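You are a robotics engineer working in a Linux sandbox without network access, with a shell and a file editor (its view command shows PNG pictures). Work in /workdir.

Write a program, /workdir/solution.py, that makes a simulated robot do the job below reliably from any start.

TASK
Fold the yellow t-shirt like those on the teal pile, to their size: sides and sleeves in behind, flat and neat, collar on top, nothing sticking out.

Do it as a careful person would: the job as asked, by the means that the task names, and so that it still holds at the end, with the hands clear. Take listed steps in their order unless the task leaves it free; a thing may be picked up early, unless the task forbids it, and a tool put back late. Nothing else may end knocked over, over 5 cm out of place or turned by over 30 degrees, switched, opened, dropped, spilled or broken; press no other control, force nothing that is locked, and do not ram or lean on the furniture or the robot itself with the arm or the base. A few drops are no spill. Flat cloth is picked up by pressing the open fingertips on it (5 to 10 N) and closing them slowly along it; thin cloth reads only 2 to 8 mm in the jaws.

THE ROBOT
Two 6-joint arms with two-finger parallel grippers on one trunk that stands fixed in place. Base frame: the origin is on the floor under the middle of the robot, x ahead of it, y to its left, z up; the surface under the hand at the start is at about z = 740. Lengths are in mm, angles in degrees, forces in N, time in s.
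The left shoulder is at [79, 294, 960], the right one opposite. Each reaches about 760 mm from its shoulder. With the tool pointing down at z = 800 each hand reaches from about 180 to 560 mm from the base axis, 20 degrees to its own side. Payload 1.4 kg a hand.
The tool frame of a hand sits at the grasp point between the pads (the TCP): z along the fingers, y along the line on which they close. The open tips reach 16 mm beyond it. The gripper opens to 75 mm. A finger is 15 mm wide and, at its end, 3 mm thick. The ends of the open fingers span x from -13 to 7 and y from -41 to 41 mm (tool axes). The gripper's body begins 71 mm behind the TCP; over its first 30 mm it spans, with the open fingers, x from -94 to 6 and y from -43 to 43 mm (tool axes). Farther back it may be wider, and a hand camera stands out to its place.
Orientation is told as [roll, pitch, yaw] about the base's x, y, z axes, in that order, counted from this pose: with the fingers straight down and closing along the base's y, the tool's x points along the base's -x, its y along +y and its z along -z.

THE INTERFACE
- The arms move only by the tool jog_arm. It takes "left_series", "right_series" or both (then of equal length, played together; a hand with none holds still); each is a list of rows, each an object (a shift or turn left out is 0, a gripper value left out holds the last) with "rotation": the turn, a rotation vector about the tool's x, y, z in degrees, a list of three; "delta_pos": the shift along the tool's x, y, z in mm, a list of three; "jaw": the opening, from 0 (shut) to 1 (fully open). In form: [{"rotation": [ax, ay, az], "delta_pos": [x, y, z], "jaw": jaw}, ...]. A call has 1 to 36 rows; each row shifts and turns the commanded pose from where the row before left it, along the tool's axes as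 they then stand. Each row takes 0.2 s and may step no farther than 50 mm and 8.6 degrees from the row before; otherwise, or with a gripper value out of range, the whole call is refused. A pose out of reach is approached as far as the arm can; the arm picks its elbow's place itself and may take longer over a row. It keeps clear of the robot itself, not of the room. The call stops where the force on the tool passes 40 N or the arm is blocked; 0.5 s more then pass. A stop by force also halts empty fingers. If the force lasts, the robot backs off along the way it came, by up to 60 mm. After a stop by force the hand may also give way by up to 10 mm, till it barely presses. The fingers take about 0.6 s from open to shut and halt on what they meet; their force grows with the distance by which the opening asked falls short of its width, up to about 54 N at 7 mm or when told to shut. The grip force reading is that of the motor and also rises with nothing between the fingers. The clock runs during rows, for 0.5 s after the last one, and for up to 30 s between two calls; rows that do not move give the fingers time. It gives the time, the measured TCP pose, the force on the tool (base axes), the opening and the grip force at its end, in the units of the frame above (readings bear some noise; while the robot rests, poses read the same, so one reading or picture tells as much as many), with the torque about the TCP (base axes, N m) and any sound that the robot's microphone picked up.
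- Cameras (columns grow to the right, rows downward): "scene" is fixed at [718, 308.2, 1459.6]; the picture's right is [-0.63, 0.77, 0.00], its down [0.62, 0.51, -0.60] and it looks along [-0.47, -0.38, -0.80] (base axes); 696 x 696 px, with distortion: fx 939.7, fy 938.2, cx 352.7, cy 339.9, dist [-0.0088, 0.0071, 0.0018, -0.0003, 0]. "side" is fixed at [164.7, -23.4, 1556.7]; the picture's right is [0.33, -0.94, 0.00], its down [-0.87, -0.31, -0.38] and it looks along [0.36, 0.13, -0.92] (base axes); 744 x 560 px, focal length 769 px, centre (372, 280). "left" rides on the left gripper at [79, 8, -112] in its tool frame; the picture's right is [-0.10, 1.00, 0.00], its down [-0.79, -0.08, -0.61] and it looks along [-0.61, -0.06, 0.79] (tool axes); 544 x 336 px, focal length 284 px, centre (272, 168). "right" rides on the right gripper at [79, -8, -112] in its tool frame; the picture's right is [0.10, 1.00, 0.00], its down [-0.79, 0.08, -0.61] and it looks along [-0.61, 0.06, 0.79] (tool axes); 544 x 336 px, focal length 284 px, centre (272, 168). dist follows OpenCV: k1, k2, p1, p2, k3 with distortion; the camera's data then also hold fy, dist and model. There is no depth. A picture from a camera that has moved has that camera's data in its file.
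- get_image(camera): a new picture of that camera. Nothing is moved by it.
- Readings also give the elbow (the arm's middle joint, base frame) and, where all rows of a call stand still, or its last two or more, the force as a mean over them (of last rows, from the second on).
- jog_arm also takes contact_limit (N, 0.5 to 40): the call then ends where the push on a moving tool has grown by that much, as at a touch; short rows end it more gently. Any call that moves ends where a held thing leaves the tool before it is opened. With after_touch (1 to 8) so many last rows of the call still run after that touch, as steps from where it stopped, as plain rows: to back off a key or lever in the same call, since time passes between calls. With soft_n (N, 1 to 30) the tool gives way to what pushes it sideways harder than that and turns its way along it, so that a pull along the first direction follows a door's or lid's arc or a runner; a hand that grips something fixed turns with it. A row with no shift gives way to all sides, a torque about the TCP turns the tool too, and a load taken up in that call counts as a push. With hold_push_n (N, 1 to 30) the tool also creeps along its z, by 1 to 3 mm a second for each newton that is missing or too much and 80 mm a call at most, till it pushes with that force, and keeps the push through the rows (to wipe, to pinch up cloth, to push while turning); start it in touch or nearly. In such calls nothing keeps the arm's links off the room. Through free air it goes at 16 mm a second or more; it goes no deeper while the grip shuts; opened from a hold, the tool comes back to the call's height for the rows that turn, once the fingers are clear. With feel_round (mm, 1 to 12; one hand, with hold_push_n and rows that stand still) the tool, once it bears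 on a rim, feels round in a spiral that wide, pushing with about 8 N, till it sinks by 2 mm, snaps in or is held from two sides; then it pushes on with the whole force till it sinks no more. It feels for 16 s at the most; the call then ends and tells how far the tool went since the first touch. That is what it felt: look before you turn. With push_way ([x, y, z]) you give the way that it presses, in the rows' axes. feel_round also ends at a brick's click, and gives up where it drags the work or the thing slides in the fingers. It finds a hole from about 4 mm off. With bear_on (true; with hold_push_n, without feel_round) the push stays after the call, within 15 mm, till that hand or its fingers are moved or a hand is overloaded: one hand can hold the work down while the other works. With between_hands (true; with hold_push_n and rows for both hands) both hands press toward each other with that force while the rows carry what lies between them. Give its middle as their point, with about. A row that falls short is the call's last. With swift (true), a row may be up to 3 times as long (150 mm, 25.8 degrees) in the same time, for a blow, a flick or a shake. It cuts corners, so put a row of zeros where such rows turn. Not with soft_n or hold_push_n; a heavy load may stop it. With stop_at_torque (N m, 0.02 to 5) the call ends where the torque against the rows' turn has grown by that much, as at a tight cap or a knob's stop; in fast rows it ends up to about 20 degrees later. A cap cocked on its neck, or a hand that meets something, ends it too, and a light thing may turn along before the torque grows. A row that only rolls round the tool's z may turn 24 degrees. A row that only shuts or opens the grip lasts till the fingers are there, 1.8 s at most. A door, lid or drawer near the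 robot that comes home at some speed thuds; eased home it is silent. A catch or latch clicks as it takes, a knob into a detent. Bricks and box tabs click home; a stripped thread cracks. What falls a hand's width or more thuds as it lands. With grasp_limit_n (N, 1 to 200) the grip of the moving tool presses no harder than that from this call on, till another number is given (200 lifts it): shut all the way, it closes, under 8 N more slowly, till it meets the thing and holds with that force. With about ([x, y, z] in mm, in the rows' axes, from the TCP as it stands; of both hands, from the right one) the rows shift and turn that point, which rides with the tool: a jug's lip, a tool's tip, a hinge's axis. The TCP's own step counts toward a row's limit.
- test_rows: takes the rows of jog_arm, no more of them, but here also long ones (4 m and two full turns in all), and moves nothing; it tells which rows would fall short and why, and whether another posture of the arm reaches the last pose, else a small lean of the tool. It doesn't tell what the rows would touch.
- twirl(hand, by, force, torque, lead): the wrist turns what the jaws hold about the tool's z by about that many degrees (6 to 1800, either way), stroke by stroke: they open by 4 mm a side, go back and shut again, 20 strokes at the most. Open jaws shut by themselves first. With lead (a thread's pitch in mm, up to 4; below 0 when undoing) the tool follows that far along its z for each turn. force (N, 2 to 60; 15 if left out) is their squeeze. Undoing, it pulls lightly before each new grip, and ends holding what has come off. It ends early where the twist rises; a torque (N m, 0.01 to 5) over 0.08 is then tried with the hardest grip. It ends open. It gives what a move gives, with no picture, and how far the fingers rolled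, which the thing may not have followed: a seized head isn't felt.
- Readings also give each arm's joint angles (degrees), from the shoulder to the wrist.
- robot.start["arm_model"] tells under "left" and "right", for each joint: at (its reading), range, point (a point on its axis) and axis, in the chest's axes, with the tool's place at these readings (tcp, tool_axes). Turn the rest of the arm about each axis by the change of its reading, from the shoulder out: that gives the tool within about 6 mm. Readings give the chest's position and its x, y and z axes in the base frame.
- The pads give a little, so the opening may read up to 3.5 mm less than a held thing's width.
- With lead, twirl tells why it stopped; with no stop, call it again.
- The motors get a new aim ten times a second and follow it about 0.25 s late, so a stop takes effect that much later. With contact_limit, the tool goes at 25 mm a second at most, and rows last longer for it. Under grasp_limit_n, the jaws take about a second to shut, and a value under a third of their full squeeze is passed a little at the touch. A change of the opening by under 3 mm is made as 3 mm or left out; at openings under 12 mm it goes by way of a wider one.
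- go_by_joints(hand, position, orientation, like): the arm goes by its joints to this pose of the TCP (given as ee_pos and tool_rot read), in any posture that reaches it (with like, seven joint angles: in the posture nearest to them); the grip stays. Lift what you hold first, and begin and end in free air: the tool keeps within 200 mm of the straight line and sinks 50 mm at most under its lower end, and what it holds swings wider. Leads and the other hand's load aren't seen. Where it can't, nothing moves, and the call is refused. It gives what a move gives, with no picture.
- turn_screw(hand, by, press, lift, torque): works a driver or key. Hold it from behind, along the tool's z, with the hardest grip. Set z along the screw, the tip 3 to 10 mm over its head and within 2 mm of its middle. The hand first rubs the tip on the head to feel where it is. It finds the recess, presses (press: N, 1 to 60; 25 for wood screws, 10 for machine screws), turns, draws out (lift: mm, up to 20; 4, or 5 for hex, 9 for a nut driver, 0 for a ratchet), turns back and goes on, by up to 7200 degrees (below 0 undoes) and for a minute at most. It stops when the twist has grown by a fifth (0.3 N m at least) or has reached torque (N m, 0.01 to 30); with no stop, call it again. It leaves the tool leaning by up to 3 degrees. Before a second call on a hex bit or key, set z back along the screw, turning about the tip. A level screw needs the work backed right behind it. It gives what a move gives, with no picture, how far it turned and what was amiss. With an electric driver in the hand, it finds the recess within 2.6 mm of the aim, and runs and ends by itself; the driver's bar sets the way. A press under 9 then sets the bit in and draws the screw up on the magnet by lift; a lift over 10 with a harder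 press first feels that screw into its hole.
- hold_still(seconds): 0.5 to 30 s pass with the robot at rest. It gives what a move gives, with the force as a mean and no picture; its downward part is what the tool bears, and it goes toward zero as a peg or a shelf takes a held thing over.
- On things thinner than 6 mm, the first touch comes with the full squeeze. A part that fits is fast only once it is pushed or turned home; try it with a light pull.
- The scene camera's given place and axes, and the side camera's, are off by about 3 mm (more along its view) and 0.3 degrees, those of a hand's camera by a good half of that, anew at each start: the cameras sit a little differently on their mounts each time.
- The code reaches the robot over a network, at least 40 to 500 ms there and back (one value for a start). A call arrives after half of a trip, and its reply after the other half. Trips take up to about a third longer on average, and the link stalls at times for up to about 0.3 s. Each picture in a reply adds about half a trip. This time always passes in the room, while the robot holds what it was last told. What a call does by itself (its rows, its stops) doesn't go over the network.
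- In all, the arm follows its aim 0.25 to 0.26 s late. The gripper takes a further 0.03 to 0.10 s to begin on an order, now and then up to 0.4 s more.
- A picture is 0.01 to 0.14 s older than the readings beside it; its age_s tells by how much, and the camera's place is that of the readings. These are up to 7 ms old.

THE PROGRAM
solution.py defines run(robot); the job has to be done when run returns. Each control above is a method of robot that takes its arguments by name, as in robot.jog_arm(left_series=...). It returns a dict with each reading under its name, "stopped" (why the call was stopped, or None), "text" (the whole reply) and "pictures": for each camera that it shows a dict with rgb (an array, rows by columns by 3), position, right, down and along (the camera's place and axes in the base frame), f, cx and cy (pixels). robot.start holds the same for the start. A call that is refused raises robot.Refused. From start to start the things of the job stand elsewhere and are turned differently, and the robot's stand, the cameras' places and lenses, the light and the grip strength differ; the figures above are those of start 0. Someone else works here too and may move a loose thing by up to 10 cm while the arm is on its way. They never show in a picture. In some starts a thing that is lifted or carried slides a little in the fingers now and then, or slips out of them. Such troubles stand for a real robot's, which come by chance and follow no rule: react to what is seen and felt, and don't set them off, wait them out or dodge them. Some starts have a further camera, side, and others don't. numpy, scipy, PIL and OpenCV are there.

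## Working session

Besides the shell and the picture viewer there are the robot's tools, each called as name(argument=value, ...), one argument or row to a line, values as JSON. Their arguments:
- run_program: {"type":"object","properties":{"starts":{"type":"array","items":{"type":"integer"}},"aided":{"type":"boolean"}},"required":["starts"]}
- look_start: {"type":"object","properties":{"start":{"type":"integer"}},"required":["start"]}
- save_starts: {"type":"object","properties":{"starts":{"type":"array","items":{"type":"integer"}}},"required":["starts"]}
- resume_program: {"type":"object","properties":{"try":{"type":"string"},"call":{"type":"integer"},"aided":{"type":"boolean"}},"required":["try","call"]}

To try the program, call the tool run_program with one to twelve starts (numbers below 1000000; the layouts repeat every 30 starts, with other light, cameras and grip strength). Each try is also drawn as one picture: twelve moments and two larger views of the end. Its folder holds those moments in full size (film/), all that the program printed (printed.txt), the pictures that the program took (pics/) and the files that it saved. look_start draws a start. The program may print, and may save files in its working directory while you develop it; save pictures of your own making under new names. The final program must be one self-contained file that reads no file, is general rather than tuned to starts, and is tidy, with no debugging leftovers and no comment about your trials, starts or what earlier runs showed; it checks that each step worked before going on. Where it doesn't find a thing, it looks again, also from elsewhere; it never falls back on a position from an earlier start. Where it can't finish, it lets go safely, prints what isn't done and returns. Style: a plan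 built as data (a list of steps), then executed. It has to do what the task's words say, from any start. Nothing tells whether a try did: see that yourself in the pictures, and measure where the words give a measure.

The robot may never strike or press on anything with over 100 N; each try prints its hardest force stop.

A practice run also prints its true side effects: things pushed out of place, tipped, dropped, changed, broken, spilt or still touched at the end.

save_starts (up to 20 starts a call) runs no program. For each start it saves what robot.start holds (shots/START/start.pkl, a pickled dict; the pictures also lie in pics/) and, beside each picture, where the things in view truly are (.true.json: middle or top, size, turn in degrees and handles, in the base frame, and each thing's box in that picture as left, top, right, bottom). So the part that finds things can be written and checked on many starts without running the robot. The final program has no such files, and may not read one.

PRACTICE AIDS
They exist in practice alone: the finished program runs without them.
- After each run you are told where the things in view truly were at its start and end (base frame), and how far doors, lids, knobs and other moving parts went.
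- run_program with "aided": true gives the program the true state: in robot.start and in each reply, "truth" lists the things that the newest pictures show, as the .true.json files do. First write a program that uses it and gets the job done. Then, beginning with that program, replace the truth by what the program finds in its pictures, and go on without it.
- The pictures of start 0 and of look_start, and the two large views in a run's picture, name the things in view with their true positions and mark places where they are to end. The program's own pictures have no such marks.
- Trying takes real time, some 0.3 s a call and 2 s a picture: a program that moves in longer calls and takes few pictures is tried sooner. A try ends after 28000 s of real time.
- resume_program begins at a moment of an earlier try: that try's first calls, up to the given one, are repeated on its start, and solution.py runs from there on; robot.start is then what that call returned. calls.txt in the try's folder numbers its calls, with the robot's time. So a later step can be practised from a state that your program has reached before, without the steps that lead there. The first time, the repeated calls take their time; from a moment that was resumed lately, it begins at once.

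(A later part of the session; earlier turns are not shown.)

View /workdir/view/scene.png

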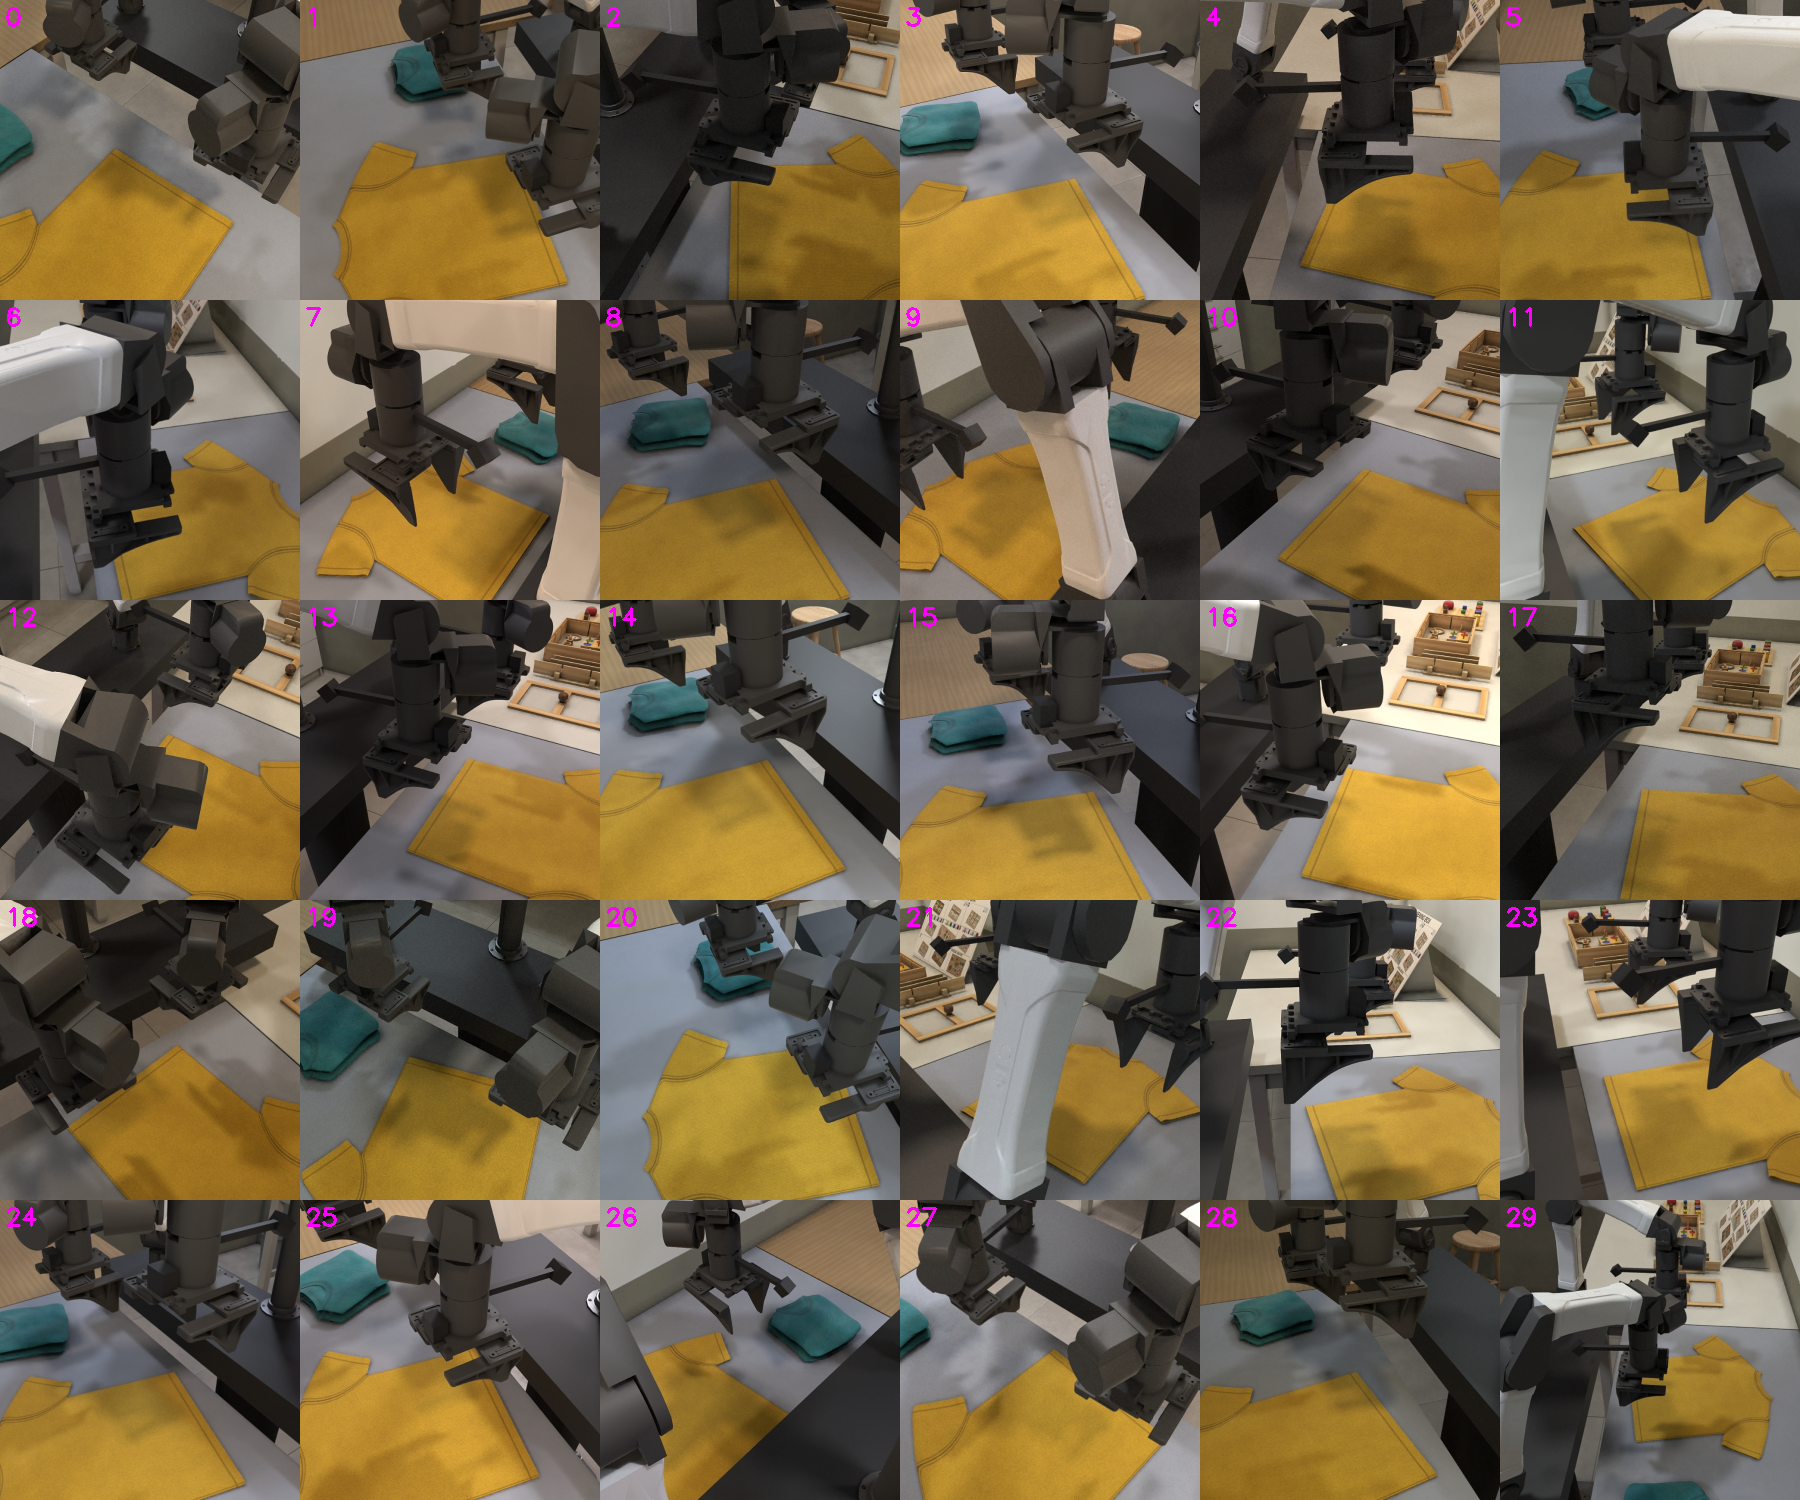

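View /workdir/view/side.png

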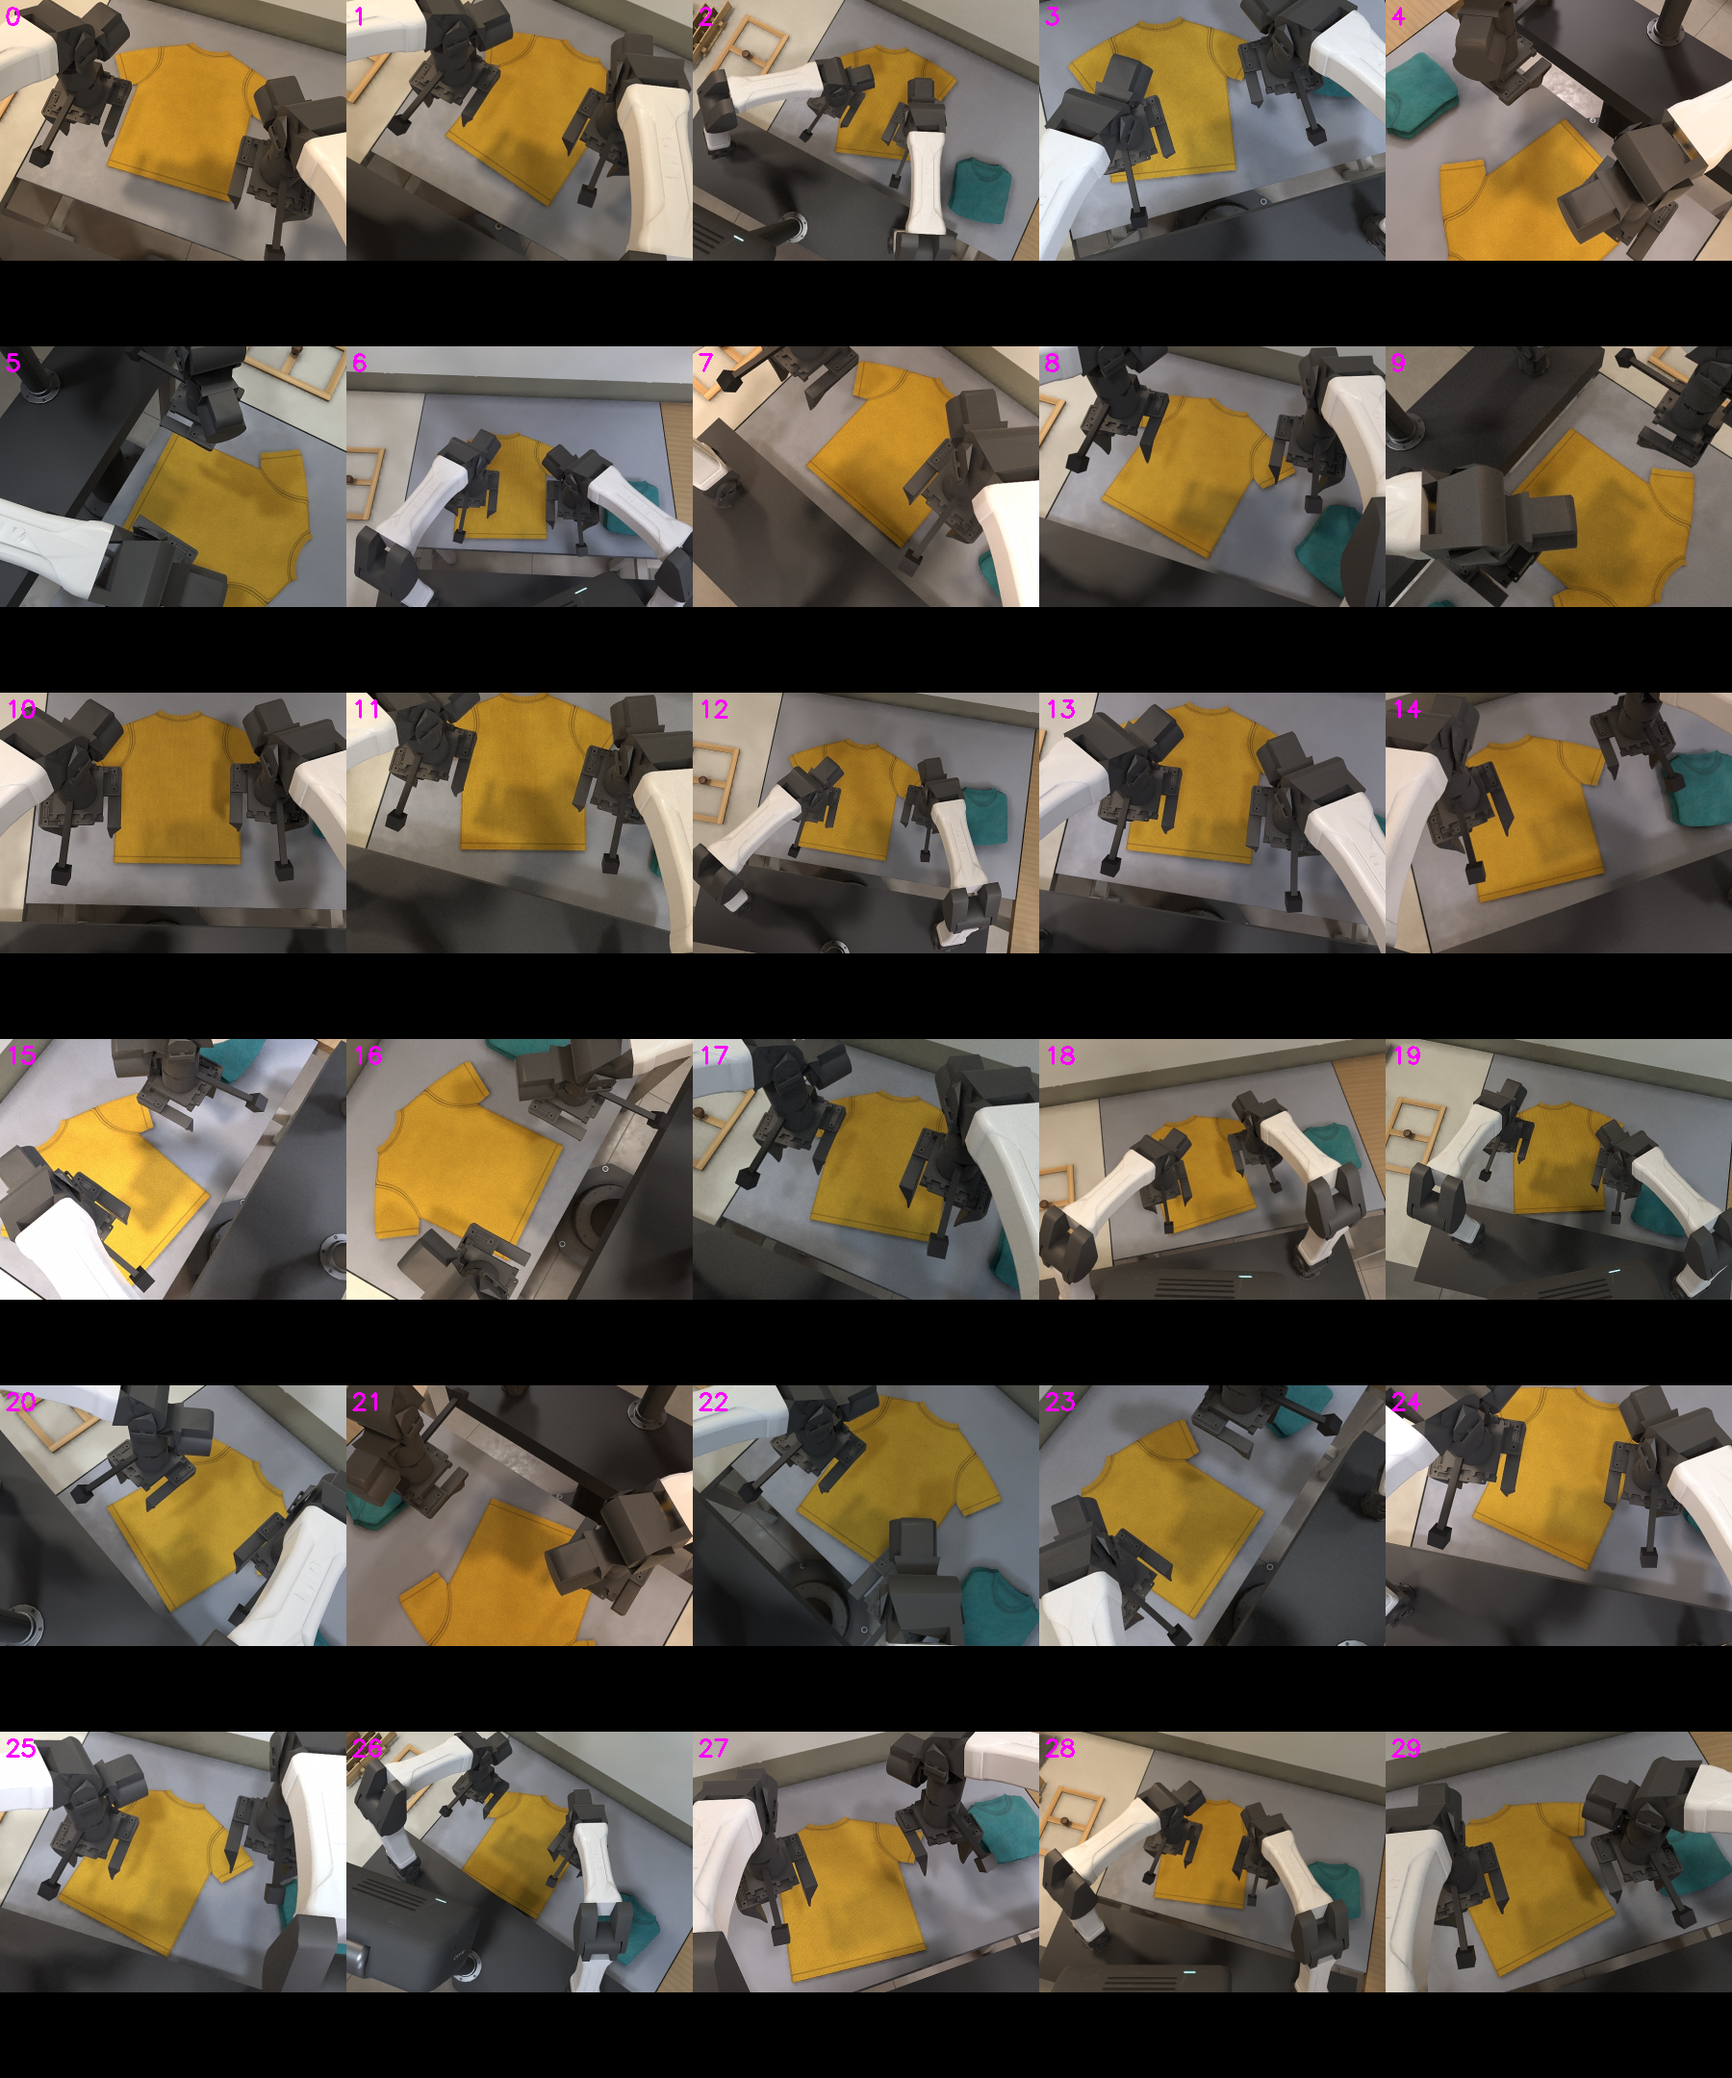

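```bash
cd /workdir; cat > geo.py <<'E'
import numpy as np, cv2
def project(p, P):
    P=np.asarray(P,float); d=P-np.asarray(p['position'])
    z=d@np.asarray(p['along']); x=d@np.asarray(p['right'])/z; y=d@np.asarray(p['down'])/z
    if p.get('dist') is not None:
        k1,k2,p1,p2,k3=p['dist']; r2=x*x+y*y; k=1+k1*r2+k2*r2*r2+k3*r2**3
        x,y=x*k+2*p1*x*y+p2*(r2+2*x*x), y*k+p1*(r2+2*y*y)+2*p2*x*y
    return p['f']*x+p['cx'], p.get('fy',p['f'])*y+p['cy'], z
def top(p,z=742,xr=(50,900),yr=(-650,550),res=1.0):
    xs=np.arange(xr[1],xr[0],-res); ys=np.arange(yr[1],yr[0],-res)
    X,Y=np.meshgrid(xs,ys,indexing='ij')
    u,v,d=project(p,np.stack([X,Y,np.full_like(X,z)],-1))
    u[d<=0]=-10
    return cv2.remap(p['rgb'],u.astype(np.float32),v.astype(np.float32),cv2.INTER_LINEAR)
E
python3 -c "
import pickle,numpy as np,cv2
from geo import *
ims=[]
for i,c,xy in [(2,'side',(322,-465)),(14,'side',(324,-381)),(28,'scene',(428,-348)),(25,'scene',(364,-428)),(8,'scene',(315,-343)),(27,'side',(459,-367))]:
    s=pickle.load(open(f'shots/{i}/start.pkl','rb'))
    ims.append(top(s['pictures'][c],778,(xy[0]-140,xy[0]+140),(xy[1]-140,xy[1]+140),0.5))
cv2.imwrite('view/teal.png',np.vstack([np.hstack(ims[:3]),np.hstack(ims[3:])])[:,:,::-1])
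s=pickle.load(open(f'shots/16/start.pkl','rb'))
cv2.imwrite('view/top16.png',top(s['pictures']['side'],743,(150,850),(-300,500),0.7)[:,:,::-1])
"; python3 -c "
import pkgutil; print(sorted(m.name for m in pkgutil.iter_modules() if 'site-packages' in str(m.module_finder)))"; which gcc g++ cc clang
```

```text
['OpenGL', 'PIL', 'absl', 'etils', 'fsspec', 'glfw', 'importlib_resources', 'mujoco', 'numpy', 'scipy', 'typing_extensions', 'zipp']which: no gcc in (/usr/local/sbin:/usr/local/bin:/usr/sbin:/usr/bin:/sbin:/bin)
which: no g++ in (/usr/local/sbin:/usr/local/bin:/usr/sbin:/usr/bin:/sbin:/bin)
which: no cc in (/usr/local/sbin:/usr/local/bin:/usr/sbin:/usr/bin:/sbin:/bin)
which: no clang in (/usr/local/sbin:/usr/local/bin:/usr/sbin:/usr/bin:/sbin:/bin)
```

save_starts(
  starts=[30,31,32,33,34,35,36,37,38,39,1000,1001,1002,1003,1004,50005,50006,777777,999998,999999],
)

```text
shots/30: start.pkl, pics/000_scene.true.json, pics/000_right.true.json, pics/000_left.true.json, pics/000_side.true.json
shots/31: start.pkl, pics/000_scene.true.json, pics/000_right.true.json, pics/000_left.true.json, pics/000_side.true.json
shots/32: start.pkl, pics/000_scene.true.json, pics/000_right.true.json, pics/000_left.true.json, pics/000_side.true.json
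shots/33: start.pkl, pics/000_scene.true.json, pics/000_right.true.json, pics/000_left.true.json, pics/000_side.true.json
shots/34: start.pkl, pics/000_scene.true.json, pics/000_right.true.json, pics/000_left.true.json, pics/000_side.true.json
shots/35: start.pkl, pics/000_scene.true.json, pics/000_right.true.json, pics/000_left.true.json, pics/000_side.true.json
shots/36: start.pkl, pics/000_scene.true.json, pics/000_right.true.json, pics/000_left.true.json, pics/000_side.true.json
shots/37: start.pkl, pics/000_scene.true.json, pics/000_right.true.json, pics/000_left.true.json, pics/000_side.true.json
shots/38: start.pkl, pics/000_scene.true.json, pics/000_right.true.json, pics/000_left.true.json, pics/000_side.true.json
shots/39: start.pkl, pics/000_scene.true.json, pics/000_right.true.json, pics/000_left.true.json, pics/000_side.true.json
shots/1000: start.pkl, pics/000_scene.true.json, pics/000_right.true.json, pics/000_left.true.json, pics/000_side.true.json
shots/1001: start.pkl, pics/000_scene.true.json, pics/000_right.true.json, pics/000_left.true.json, pics/000_side.true.json
shots/1002: start.pkl, pics/000_scene.true.json, pics/000_right.true.json, pics/000_left.true.json, pics/000_side.true.json
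shots/1003: start.pkl, pics/000_scene.true.json, pics/000_right.true.json, pics/000_left.true.json, pics/000_side.true.json
shots/1004: start.pkl, pics/000_scene.true.json, pics/000_right.true.json, pics/000_left.true.json, pics/000_side.true.json
shots/50005: start.pkl, pics/000_scene.true.json, pics/000_right.true.json, pics/000_left.true.json, pics/000_side.true.json
shots/50006: start.pkl, pics/000_scene.true.json, pics/000_right.true.json, pics/000_left.true.json, pics/000_side.true.json
shots/777777: start.pkl, pics/000_scene.true.json, pics/000_right.true.json, pics/000_left.true.json, pics/000_side.true.json
shots/999998: start.pkl, pics/000_scene.true.json, pics/000_right.true.json, pics/000_left.true.json, pics/000_side.true.json
shots/999999: start.pkl, pics/000_scene.true.json, pics/000_right.true.json, pics/000_left.true.json, pics/000_side.true.json
```

View /workdir/view/teal.png

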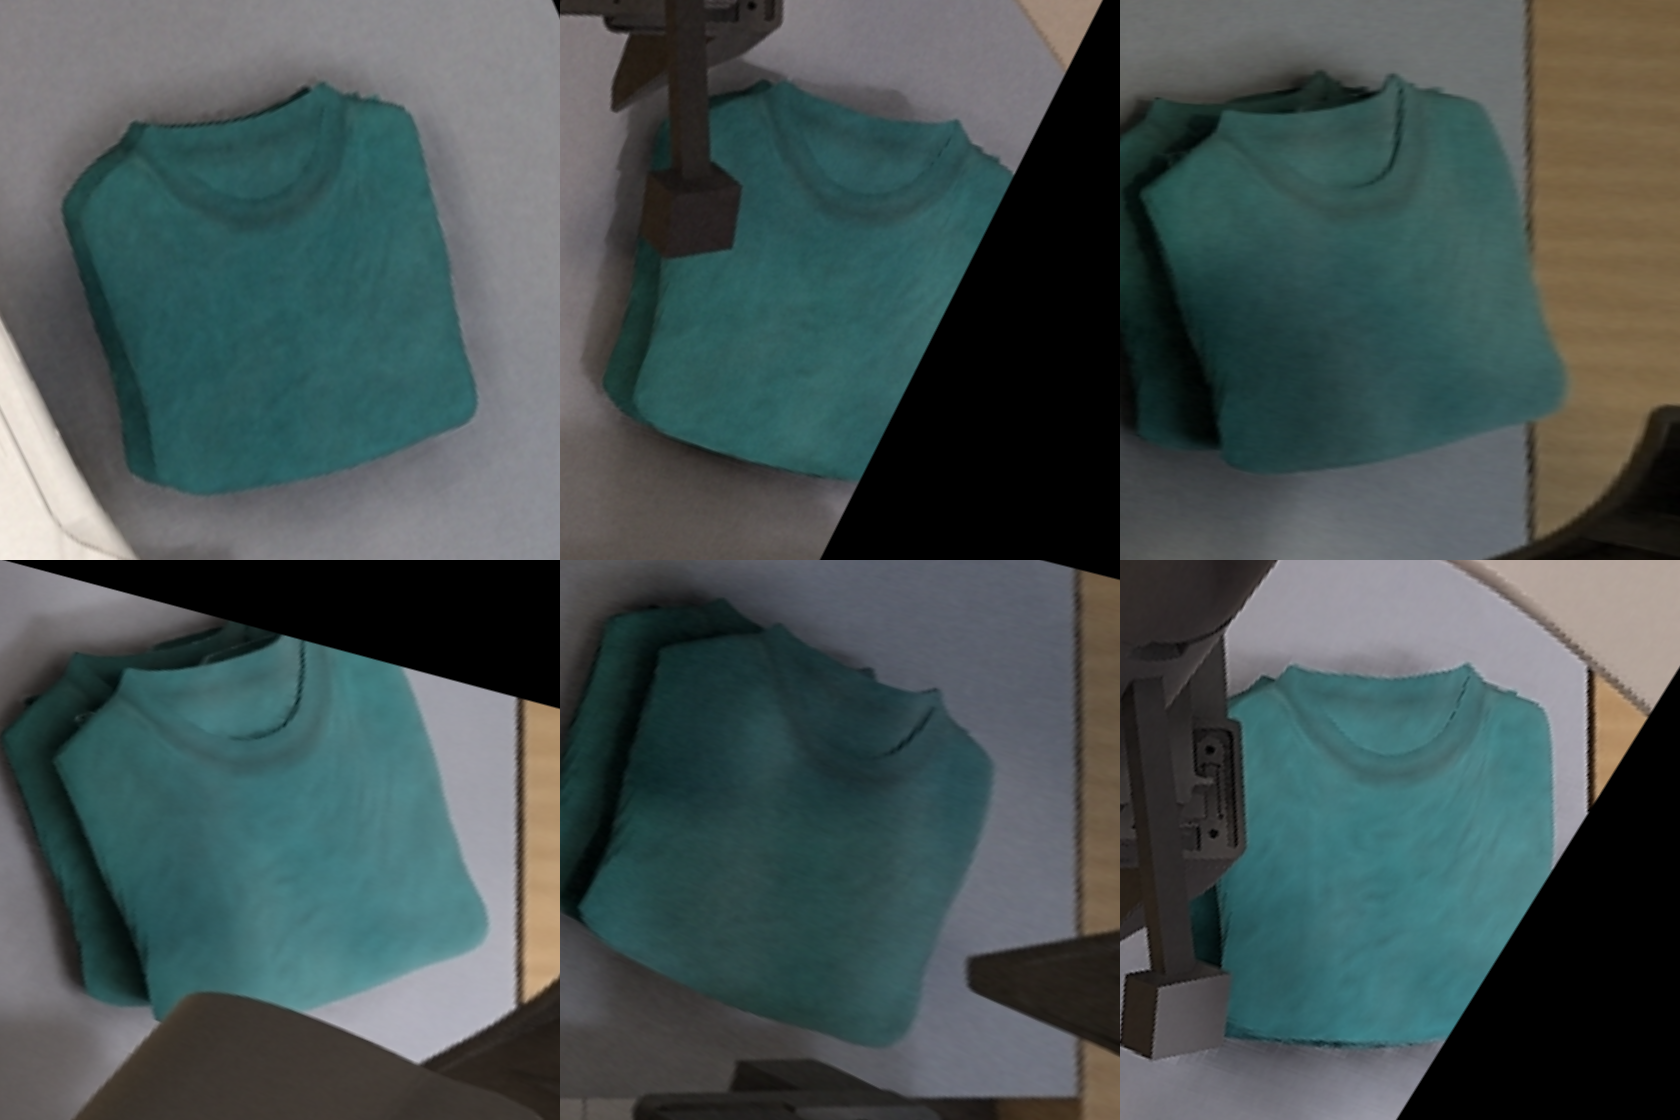

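View /workdir/view/top16.png

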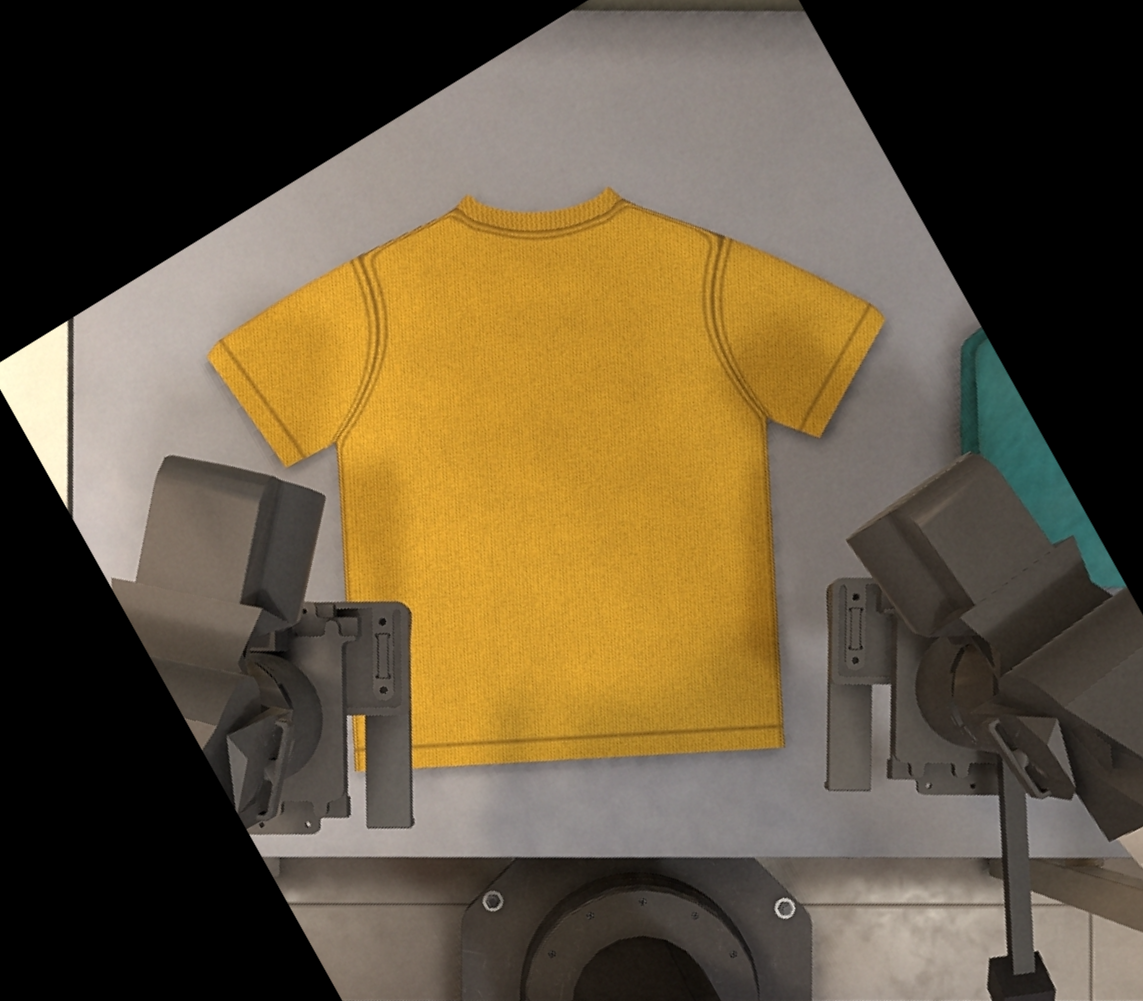

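```bash
cd /workdir; python3 -c "
import pickle,json,glob,numpy as np
for i in [0,30,1,31,2,32,3,33,10,1000,11,1001,12,1002,25,50005,27,777777,8,999998,9,999999]:
    s=pickle.load(open(f'shots/{i}/start.pkl','rb'))
    t=[t for t in json.load(open(f'shots/{i}/pics/000_side.true.json'))['things'] if 'yellow' in t['name']][0]
    print(i,s['pictures']['scene']['position'],s['pictures']['scene']['f'], s['pictures'].get('side',{}).get('position'), s['pictures']['side']['f'], s['pictures']['left']['f'], s['left_ee_pos'], t['centre'],t['neck'])
"
```

```text
0 [ 718.   308.2 1459.6] 939.7 [ 164.7  -23.4 1556.7] 769.3 284.1 [338.4, 204.6, 952.3] [558.0, 68.0, 742.0] [738.0, 77.0, 742.0]
30 [ 279.   537.8 1366.6] 939.7 [ 240.8  -60.9 1576.4] 769.3 284.1 [296.4, 154.8, 982.7] [558.0, 68.0, 742.0] [738.0, 77.0, 742.0]
1 [ 589.6  338.9 1439.8] 939.7 [ 167.2 -121.3 1568. ] 769.3 284.1 [318.7, 102.8, 952.6] [504.0, -11.0, 742.0] [683.0, -31.0, 742.0]
31 [ 653.4  397.4 1326.8] 939.7 [  87.5 -143.4 1547.8] 769.3 284.1 [322.9, 87.4, 952.5] [504.0, -11.0, 742.0] [683.0, -31.0, 742.0]
2 [ 443.4 -480.9 1438.5] 939.7 [ 132.1 -148.1 1931.5] 769.3 284.1 [270.4, 36.1, 953.1] [457.0, -52.0, 742.0] [625.0, 13.0, 742.0]
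32 [ 321.5  520.2 1239.1] 939.7 [  83.9 -172.1 1558.3] 769.3 284.1 [268.9, 50.6, 1001.7] [457.0, -52.0, 742.0] [625.0, 13.0, 742.0]
3 [ 601.   495.4 1277.8] 939.7 [ 2.4490e+02 -1.0000e-01  1.5986e+03] 769.3 284.1 [313.7, 110.4, 952.3] [483.0, 50.0, 742.0] [660.0, 20.0, 742.0]
33 [ 522.5  531.  1309.2] 939.7 [ 217.8   -7.7 1585.2] 769.3 284.1 [309.5, 122.9, 952.2] [483.0, 50.0, 742.0] [660.0, 20.0, 742.0]
10 [ 649.9 -535.5 1278.4] 939.7 [ 201.7  -43.7 1582.7] 769.3 284.1 [319.1, 99.0, 975.7] [504.0, -48.0, 742.0] [684.0, -47.0, 742.0]
1000 [ 511.  -509.1 1384.6] 939.7 [ 179.1  107.1 1560.5] 769.3 284.1 [326.6, 75.0, 952.0] [504.0, -48.0, 742.0] [684.0, -47.0, 742.0]
11 [ 106.6 -587.6 1261.2] 939.7 [ 214.3  -64.9 1592.7] 769.3 284.1 [312.1, 116.8, 952.3] [452.0, -12.0, 742.0] [626.0, 33.0, 742.0]
1001 [ 158.1 -590.8 1351. ] 939.7 [ 496.7   70.8 1559.5] 769.3 284.1 [318.5, 102.6, 952.5] [452.0, -12.0, 742.0] [626.0, 33.0, 742.0]
12 [ 562.1 -357.9 1460.4] 939.7 [ 214.2  -47.6 1939.9] 769.3 284.1 [312.8, 115.5, 980.7] [458.0, 43.0, 742.0] [638.0, 44.0, 742.0]
1002 [ 617.4 -265.1 1468.8] 939.7 [ 156.1   26.8 1926.9] 769.3 284.1 [299.9, 149.3, 1014.3] [458.0, 43.0, 742.0] [638.0, 44.0, 742.0]
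25 [ 500.2  348.9 1392.2] 939.7 [  82.1 -161.  1568.9] 769.3 284.1 [268.3, 50.6, 952.8] [410.0, -4.0, 742.0] [587.0, -35.0, 742.0]
50005 [ 568.   305.2 1392.8] 939.7 [ 164.3 -183.7 1585.6] 769.3 284.1 [269.4, 48.9, 952.6] [410.0, -4.0, 742.0] [587.0, -35.0, 742.0]
27 [ 659.8  310.8 1432.4] 939.7 [  73.8  152.7 1528.7] 769.3 284.1 [335.4, 208.8, 951.8] [451.0, 85.0, 742.0] [630.0, 69.0, 742.0]
777777 [ 361.9 -777.7 1547.1] 939.7 [  95.2  156.3 1537.1] 769.3 284.1 [357.1, 165.6, 952.1] [451.0, 85.0, 742.0] [630.0, 69.0, 742.0]
8 [ 579.9  482.6 1284.1] 939.7 [  60.4 -106.8 1564. ] 769.3 284.1 [304.7, 137.9, 985.3] [436.0, 58.0, 742.0] [612.0, 23.0, 742.0]
999998 [-123.6  363.3 1309.5] 939.7 [ 177.  -172.5 1591.9] 769.3 284.1 [308.8, 124.1, 952.3] [436.0, 58.0, 742.0] [612.0, 23.0, 742.0]
9 [ -15.8  528.4 1337.8] 939.7 [ 415.1  -64.6 1540.7] 769.3 284.1 [363.8, 280.6, 951.5] [395.0, 121.0, 742.0] [575.0, 118.0, 742.0]
999999 [ 616.5 -362.1 1246.6] 939.7 [ 130.1  223.1 1552.1] 769.3 284.1 [302.9, 251.6, 951.8] [395.0, 121.0, 742.0] [575.0, 118.0, 742.0]
```

```bash
cd /workdir; cat > kin.py <<'E'
import numpy as np, pickle
from scipy.spatial.transform import Rotation as Rot
R0=np.diag([-1.,1,-1])
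def rpy(r,p,y): return Rot.from_euler('xyz',[r,p,y],degrees=True).as_matrix()@R0
class Kin:
    def __init__(s,m,chest=(0,0,960)):
        i=[0,1,3,4,5,6]
        s.at=np.array(m['at'])[i]; s.ax=np.array(m['axis'])[i]; s.pt=np.array(m['point'])[i]+chest; s.rg=np.array(m['range'])[i]
        s.ax/=np.linalg.norm(s.ax,axis=1)[:,None]
        s.tcp=np.array(m['tcp'])+chest; s.R=np.array(m['tool_axes']).T
    def fk(s,q):
        R=np.eye(3); t=np.zeros(3); A=[];P=[]
        for k in range(6):
            A.append(R@s.ax[k]); P.append(R@s.pt[k]+t)
            Q=Rot.from_rotvec(s.ax[k]*np.radians(q[k]-s.at[k])).as_matrix()
            t=t+R@(s.pt[k]-Q@s.pt[k]); R=R@Q
        return R@s.tcp+t, R@s.R, np.array(A), np.array(P)
    def ik(s,p,R,q=None,n=60):
        q=s.at.copy() if q is None else np.array(q,float)
        for _ in range(n):
            pp,RR,A,P=s.fk(q)
            e=np.r_[p-pp,200*Rot.from_matrix(R@RR.T).as_rotvec()]
            if np.linalg.norm(e)<0.05: break
            J=np.vstack([np.cross(A,pp-P).T,200*A.T])
            d=np.degrees(J.T@np.linalg.solve(J@J.T+25*np.eye(6),e))
            d*=min(1,20/np.abs(d).max())
            q=np.clip(q+d,s.rg[:,0],s.rg[:,1])
        return q,np.linalg.norm(e)
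if __name__=='__main__':
    st=pickle.load(open('shots/0/start.pkl','rb'))
    K=Kin(st['arm_model']['left'])
    for tilt in (0,15,25,35,45):
        for r in range(100,760,40):
            q,e=K.ik(np.array([60+r,300,756.]),rpy(0,-tilt,0))
            print(tilt,r,np.round(q),round(e,1))
E
python3 kin.py; python3 -c "import mujoco;print(mujoco.__version__)"
```

```text
0 100 [ -0.   3. 165.  12.  90.  -0.] 0.0
0 140 [ -0.  10. 156.  14.  90.   0.] 0.0
0 180 [ -0.  17. 147.  17.  90.   0.] 0.0
0 220 [ -0.  22. 137.  21.  90.   0.] 0.0
0 260 [ -0.  28. 126.  25.  90.   0.] 0.0
0 300 [ -0.  34. 115.  30.  90.   0.] 0.0
0 340 [ -0.  41. 104.  36.  90.   0.] 0.0
0 380 [-0. 48. 90. 42. 90.  0.] 0.0
0 420 [-0. 56. 75. 50. 90.  0.] 0.0
0 460 [-0. 66. 54. 60. 90.  0.] 0.0
0 500 [-0. 78. 30. 71. 90.  0.] 8.6
0 540 [-0. 80. 27. 72. 90.  0.] 45.3
0 580 [-0. 81. 24. 72. 90.  0.] 82.6
0 620 [ 0. 82. 23. 72. 90.  0.] 119.6
0 660 [ 0. 83. 22. 72. 90.  0.] 155.9
0 700 [ 0. 83. 22. 71. 90.  0.] 192.3
0 740 [ 0. 83. 22. 70. 90.  0.] 228.8
15 100 [ -0. -16. 175.   4.  90.  -0.] 26.4
15 140 [ -0.  -3. 170.  -1.  90.  -0.] 0.0
15 180 [ -0.   5. 161.  -1.  90.   0.] 0.0
15 220 [ -0.  12. 152.   1.  90.   0.] 0.0
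15 260 [ -0.  18. 142.   4.  90.   0.] 0.0
15 300 [ -0.  24. 133.   8.  90.   0.] 0.0
15 340 [ -0.  30. 122.  13.  90.   0.] 0.0
15 380 [ -0.  36. 111.  18.  90.   0.] 0.0
15 420 [-0. 43. 98. 24. 90.  0.] 0.0
15 460 [-0. 50. 84. 31. 90.  0.] 0.0
15 500 [-0. 59. 67. 39. 90.  0.] 0.0
15 540 [-0. 72. 41. 52. 90.  0.] 0.0
15 580 [-0. 79. 27. 58. 90.  0.] 23.7
15 620 [-0. 81. 25. 58. 90.  0.] 60.8
15 660 [ 0. 82. 23. 58. 90.  0.] 97.9
15 700 [ 0. 83. 22. 57. 90.  0.] 135.2
15 740 [ 0. 83. 22. 57. 90.  0.] 173.4
25 100 [ -0. -49. 175.  19.  90.  -0.] 90.2
25 140 [ -0. -13. 175. -11.  90.  -0.] 38.4
25 180 [ -0.  -0. 171. -16.  90.  -0.] 0.0
25 220 [ -0.   7. 162. -14.  90.   0.] 0.0
25 260 [ -0.  14. 153. -11.  90.   0.] 0.0
25 300 [ -0.  20. 143.  -8.  90.   0.] 0.0
25 340 [ -0.  25. 133.  -4.  90.   0.] 0.0
25 380 [ -0.  31. 123.   1.  90.   0.] 0.0
25 420 [ -0.  37. 111.   6.  90.   0.] 0.0
25 460 [-0. 44. 99. 12. 90.  0.] 0.0
25 500 [-0. 51. 85. 19. 90.  0.] 0.0
25 540 [-0. 59. 68. 27. 90.  0.] 0.0
25 580 [-0. 72. 43. 40. 90.  0.] 0.0
25 620 [-0. 79. 29. 46. 90.  0.] 20.9
25 660 [-0. 82. 24. 47. 90.  0.] 59.0
25 700 [ 0. 83. 22. 47. 90.  0.] 96.3
25 740 [ 0. 83. 22. 47. 90.  0.] 133.9
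35 100 [ -0. -88. 175.  56.  90.  -0.] 68.2
35 140 [ -0. -44. 175.   1.  90.  -0.] 119.4
35 180 [ -0.  -2. 175. -34.  90.  -0.] 51.3
35 220 [ -0.   7. 172. -34.  90.   0.] 0.0
35 260 [ -0.  13. 163. -30.  90.   0.] 0.0
35 300 [ -0.  18. 153. -26.  90.   0.] 0.0
35 340 [ -0.  23. 144. -22.  90.   0.] 0.0
35 380 [ -0.  28. 134. -17.  90.   0.] 0.0
35 420 [ -0.  34. 123. -12.  90.   0.] 0.0
35 460 [ -0.  39. 112.  -6.  90.   0.] 0.0
35 500 [-0. 46. 99. -0. 90.  0.] 0.0
35 540 [-0. 53. 85.  7. 90.  0.] 0.0
35 580 [-0. 61. 69. 15. 90.  0.] 0.0
35 620 [-0. 73. 44. 28. 90.  0.] 0.0
35 660 [-0. 79. 32. 31. 90.  0.] 18.5
35 700 [-0. 83. 25. 36. 90.  0.] 58.8
35 740 [ 0. 85. 22. 36. 90.  0.] 96.9
45 100 [ -0. -88. 175.  78.  90.  -0.] 140.9
45 140 [ -0. -88. 175.  44.  90.  -0.] 97.8
45 180 [ -0.  -4. 175. -52.  90.  -0.] 145.0
45 220 [ -0.  19. 175. -64.  90.   0.] 49.3
45 260 [ -0.  20. 171. -56.  90.   0.] 0.0
45 300 [ -0.  22. 162. -49.  90.   0.] 0.0
45 340 [ -0.  25. 153. -43.  90.   0.] 0.0
45 380 [ -0.  29. 143. -37.  90.   0.] 0.0
45 420 [ -0.  33. 133. -31.  90.   0.] 0.0
45 460 [ -0.  38. 122. -26.  90.   0.] 0.0
45 500 [ -0.  43. 111. -19.  90.   0.] 0.0
45 540 [ -0.  49.  99. -13.  90.   0.] 0.0
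45 580 [-0. 56. 84. -5. 90.  0.] 0.0
45 620 [-0. 64. 67.  3. 90.  0.] 0.0
45 660 [-0. 77. 42. 17. 90.  0.] 0.0
45 700 [-0. 96.  2. 36. 90.  0.] 24.6
45 740 [-0. 84. 28. 22. 90.  0.] 60.9
3.10.0
```

```bash
cd /workdir; cat > lib0.py <<'E'
import time, pickle
import numpy as np, cv2
from scipy.spatial.transform import Rotation as Rot
R0=np.diag([-1.,1,-1])
def rpy(r,p,y): return Rot.from_euler('xyz',[r,p,y],degrees=True).as_matrix()@R0
class Bot:
    def __init__(s,robot,cmd=None):
        s.r=robot; s.last=robot.start; s.t0=time.time(); s.n=0
        s.p={h:np.array(robot.start[h+'_ee_pos'],float) for h in('left','right')}
        s.R={h:rpy(*robot.start[h+'_tool_rot']) for h in('left','right')}
    def log(s,tag,hs):
        r=s.last; s.n+=1
        for h in hs:
            print(f"[{s.n} {time.time()-s.t0:.0f}s t={r['time']:.1f}] {tag} {h[0]} cmd={np.round(s.p[h],1)} pos={r[h+'_ee_pos']} rot={r[h+'_tool_rot']} F={r[h+'_wrist_force']} M={r[h+'_moment']} w={r[h+'_gripper_width']} g={r[h+'_grip_force']} stop={r['stopped']}",flush=True)
    def path(s,paths,tag='',**kw):
        """paths: hand -> list of (p,R,jaw)"""
        n=len(next(iter(paths.values())))
        for a in range(0,n,36):
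            args={}
            for h,ps in paths.items():
                rows=[]
                for p,R,j in ps[a:a+36]:
                    row={'delta_pos':[float(v) for v in s.R[h].T@(p-s.p[h])],'rotation':[float(v) for v in Rot.from_matrix(s.R[h].T@R).as_rotvec(degrees=True)]}
                    if j is not None: row['jaw']=float(j)
                    rows.append(row); s.p[h]=np.array(p,float); s.R[h]=R
                args[h+'_series']=rows
            s.last=s.r.jog_arm(**args,**kw); s.log(tag,paths)
        return s.last
    def move(s,tg,step=45,jaw=None,tag='',rest=0,**kw):
        n=1
        tg={h:(np.array(p,float),s.R[h] if R is None else R) for h,(p,R) in tg.items()}
        for h,(p,R) in tg.items():
            n=max(n,int(np.ceil(np.linalg.norm(p-s.p[h])/step)),int(np.ceil(np.degrees(Rot.from_matrix(s.R[h].T@R).magnitude())/8)))
        ps={}
        for h,(p,R) in tg.items():
            v=Rot.from_matrix(s.R[h].T@R).as_rotvec()
            ps[h]=[(s.p[h]+(p-s.p[h])*min(k,n)/n, s.R[h]@Rot.from_rotvec(v*min(k,n)/n).as_matrix(),jaw) for k in range(1,n+1+rest)]
        return s.path(ps,tag,**kw)
    def pic(s,cam):
        r=s.r.get_image(camera=cam)
        print(f"[{time.time()-s.t0:.0f}s t={r.get('time')}] pic {cam}",[t for t in r.get('truth',[]) if 'yellow' in t['name']] if isinstance(r.get('truth'),list) else r.get('truth'),flush=True)
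        return r
E
cat > e1.py <<'E'
def run(robot):
    b=Bot(robot)
    print(robot.start.get('truth'))
    r=b.path({'left':[(b.p['left'],b.R['left'],None)]*2},'still')
    print(r['text']); print(r.keys(), list(r['pictures']))
    b.path({'left':[(b.p['left'],b.R['left'],None)]*2},'still')
    b.move({'left':([260,480,950],rpy(0,0,30)),'right':([260,-480,950],rpy(0,0,-30))},tag='park')
    r=b.pic('side'); print(r['text'])
    # left side edge, near hem: (252,193)
    b.move({'left':([275,172,800],rpy(0,0,0))},jaw=0.6,tag='above')
    b.move({'left':([275,172,775],None)},tag='above',rest=3)
    b.pic('left')
    r=b.move({'left':([275,172,735],None)},step=4,tag='touch',contact_limit=4)
    print(r['text'])
    r=b.path({'left':[(b.p['left'],b.R['left'],None)]*3},'still')
    r=b.path({'left':[(b.p['left'],b.R['left'],None)]*5},'push',hold_push_n=7)
    print(r['text'])
    b.pic('left')
    r=b.path({'left':[(b.p['left'],b.R['left'],j) for j in list(np.linspace(0.55,0,10))+[0,0]]},'pinch',hold_push_n=7)
    print(r['text'])
    b.pic('left'); b.pic('side')
    b.move({'left':(b.p['left']+[0,-10,40],None)},step=10,tag='lift')
    b.pic('left'); b.pic('side'); b.pic('scene')
    b.move({'left':(b.p['left']+[5,-45,15],None)},step=15,tag='over')
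    b.move({'left':(b.p['left']+[5,-40,-35],None)},step=15,tag='over')
    b.pic('left'); b.pic('side')
    b.path({'left':[(b.p['left'],b.R['left'],0.4)]*3},'open')
    b.move({'left':(b.p['left']+[0,0,80],None)},step=25,tag='up')
    b.move({'left':([260,480,950],rpy(0,0,30))},tag='park')
    b.pic('side'); b.pic('scene')
E
cat lib0.py e1.py > solution.py
```

```text
(no output)
```

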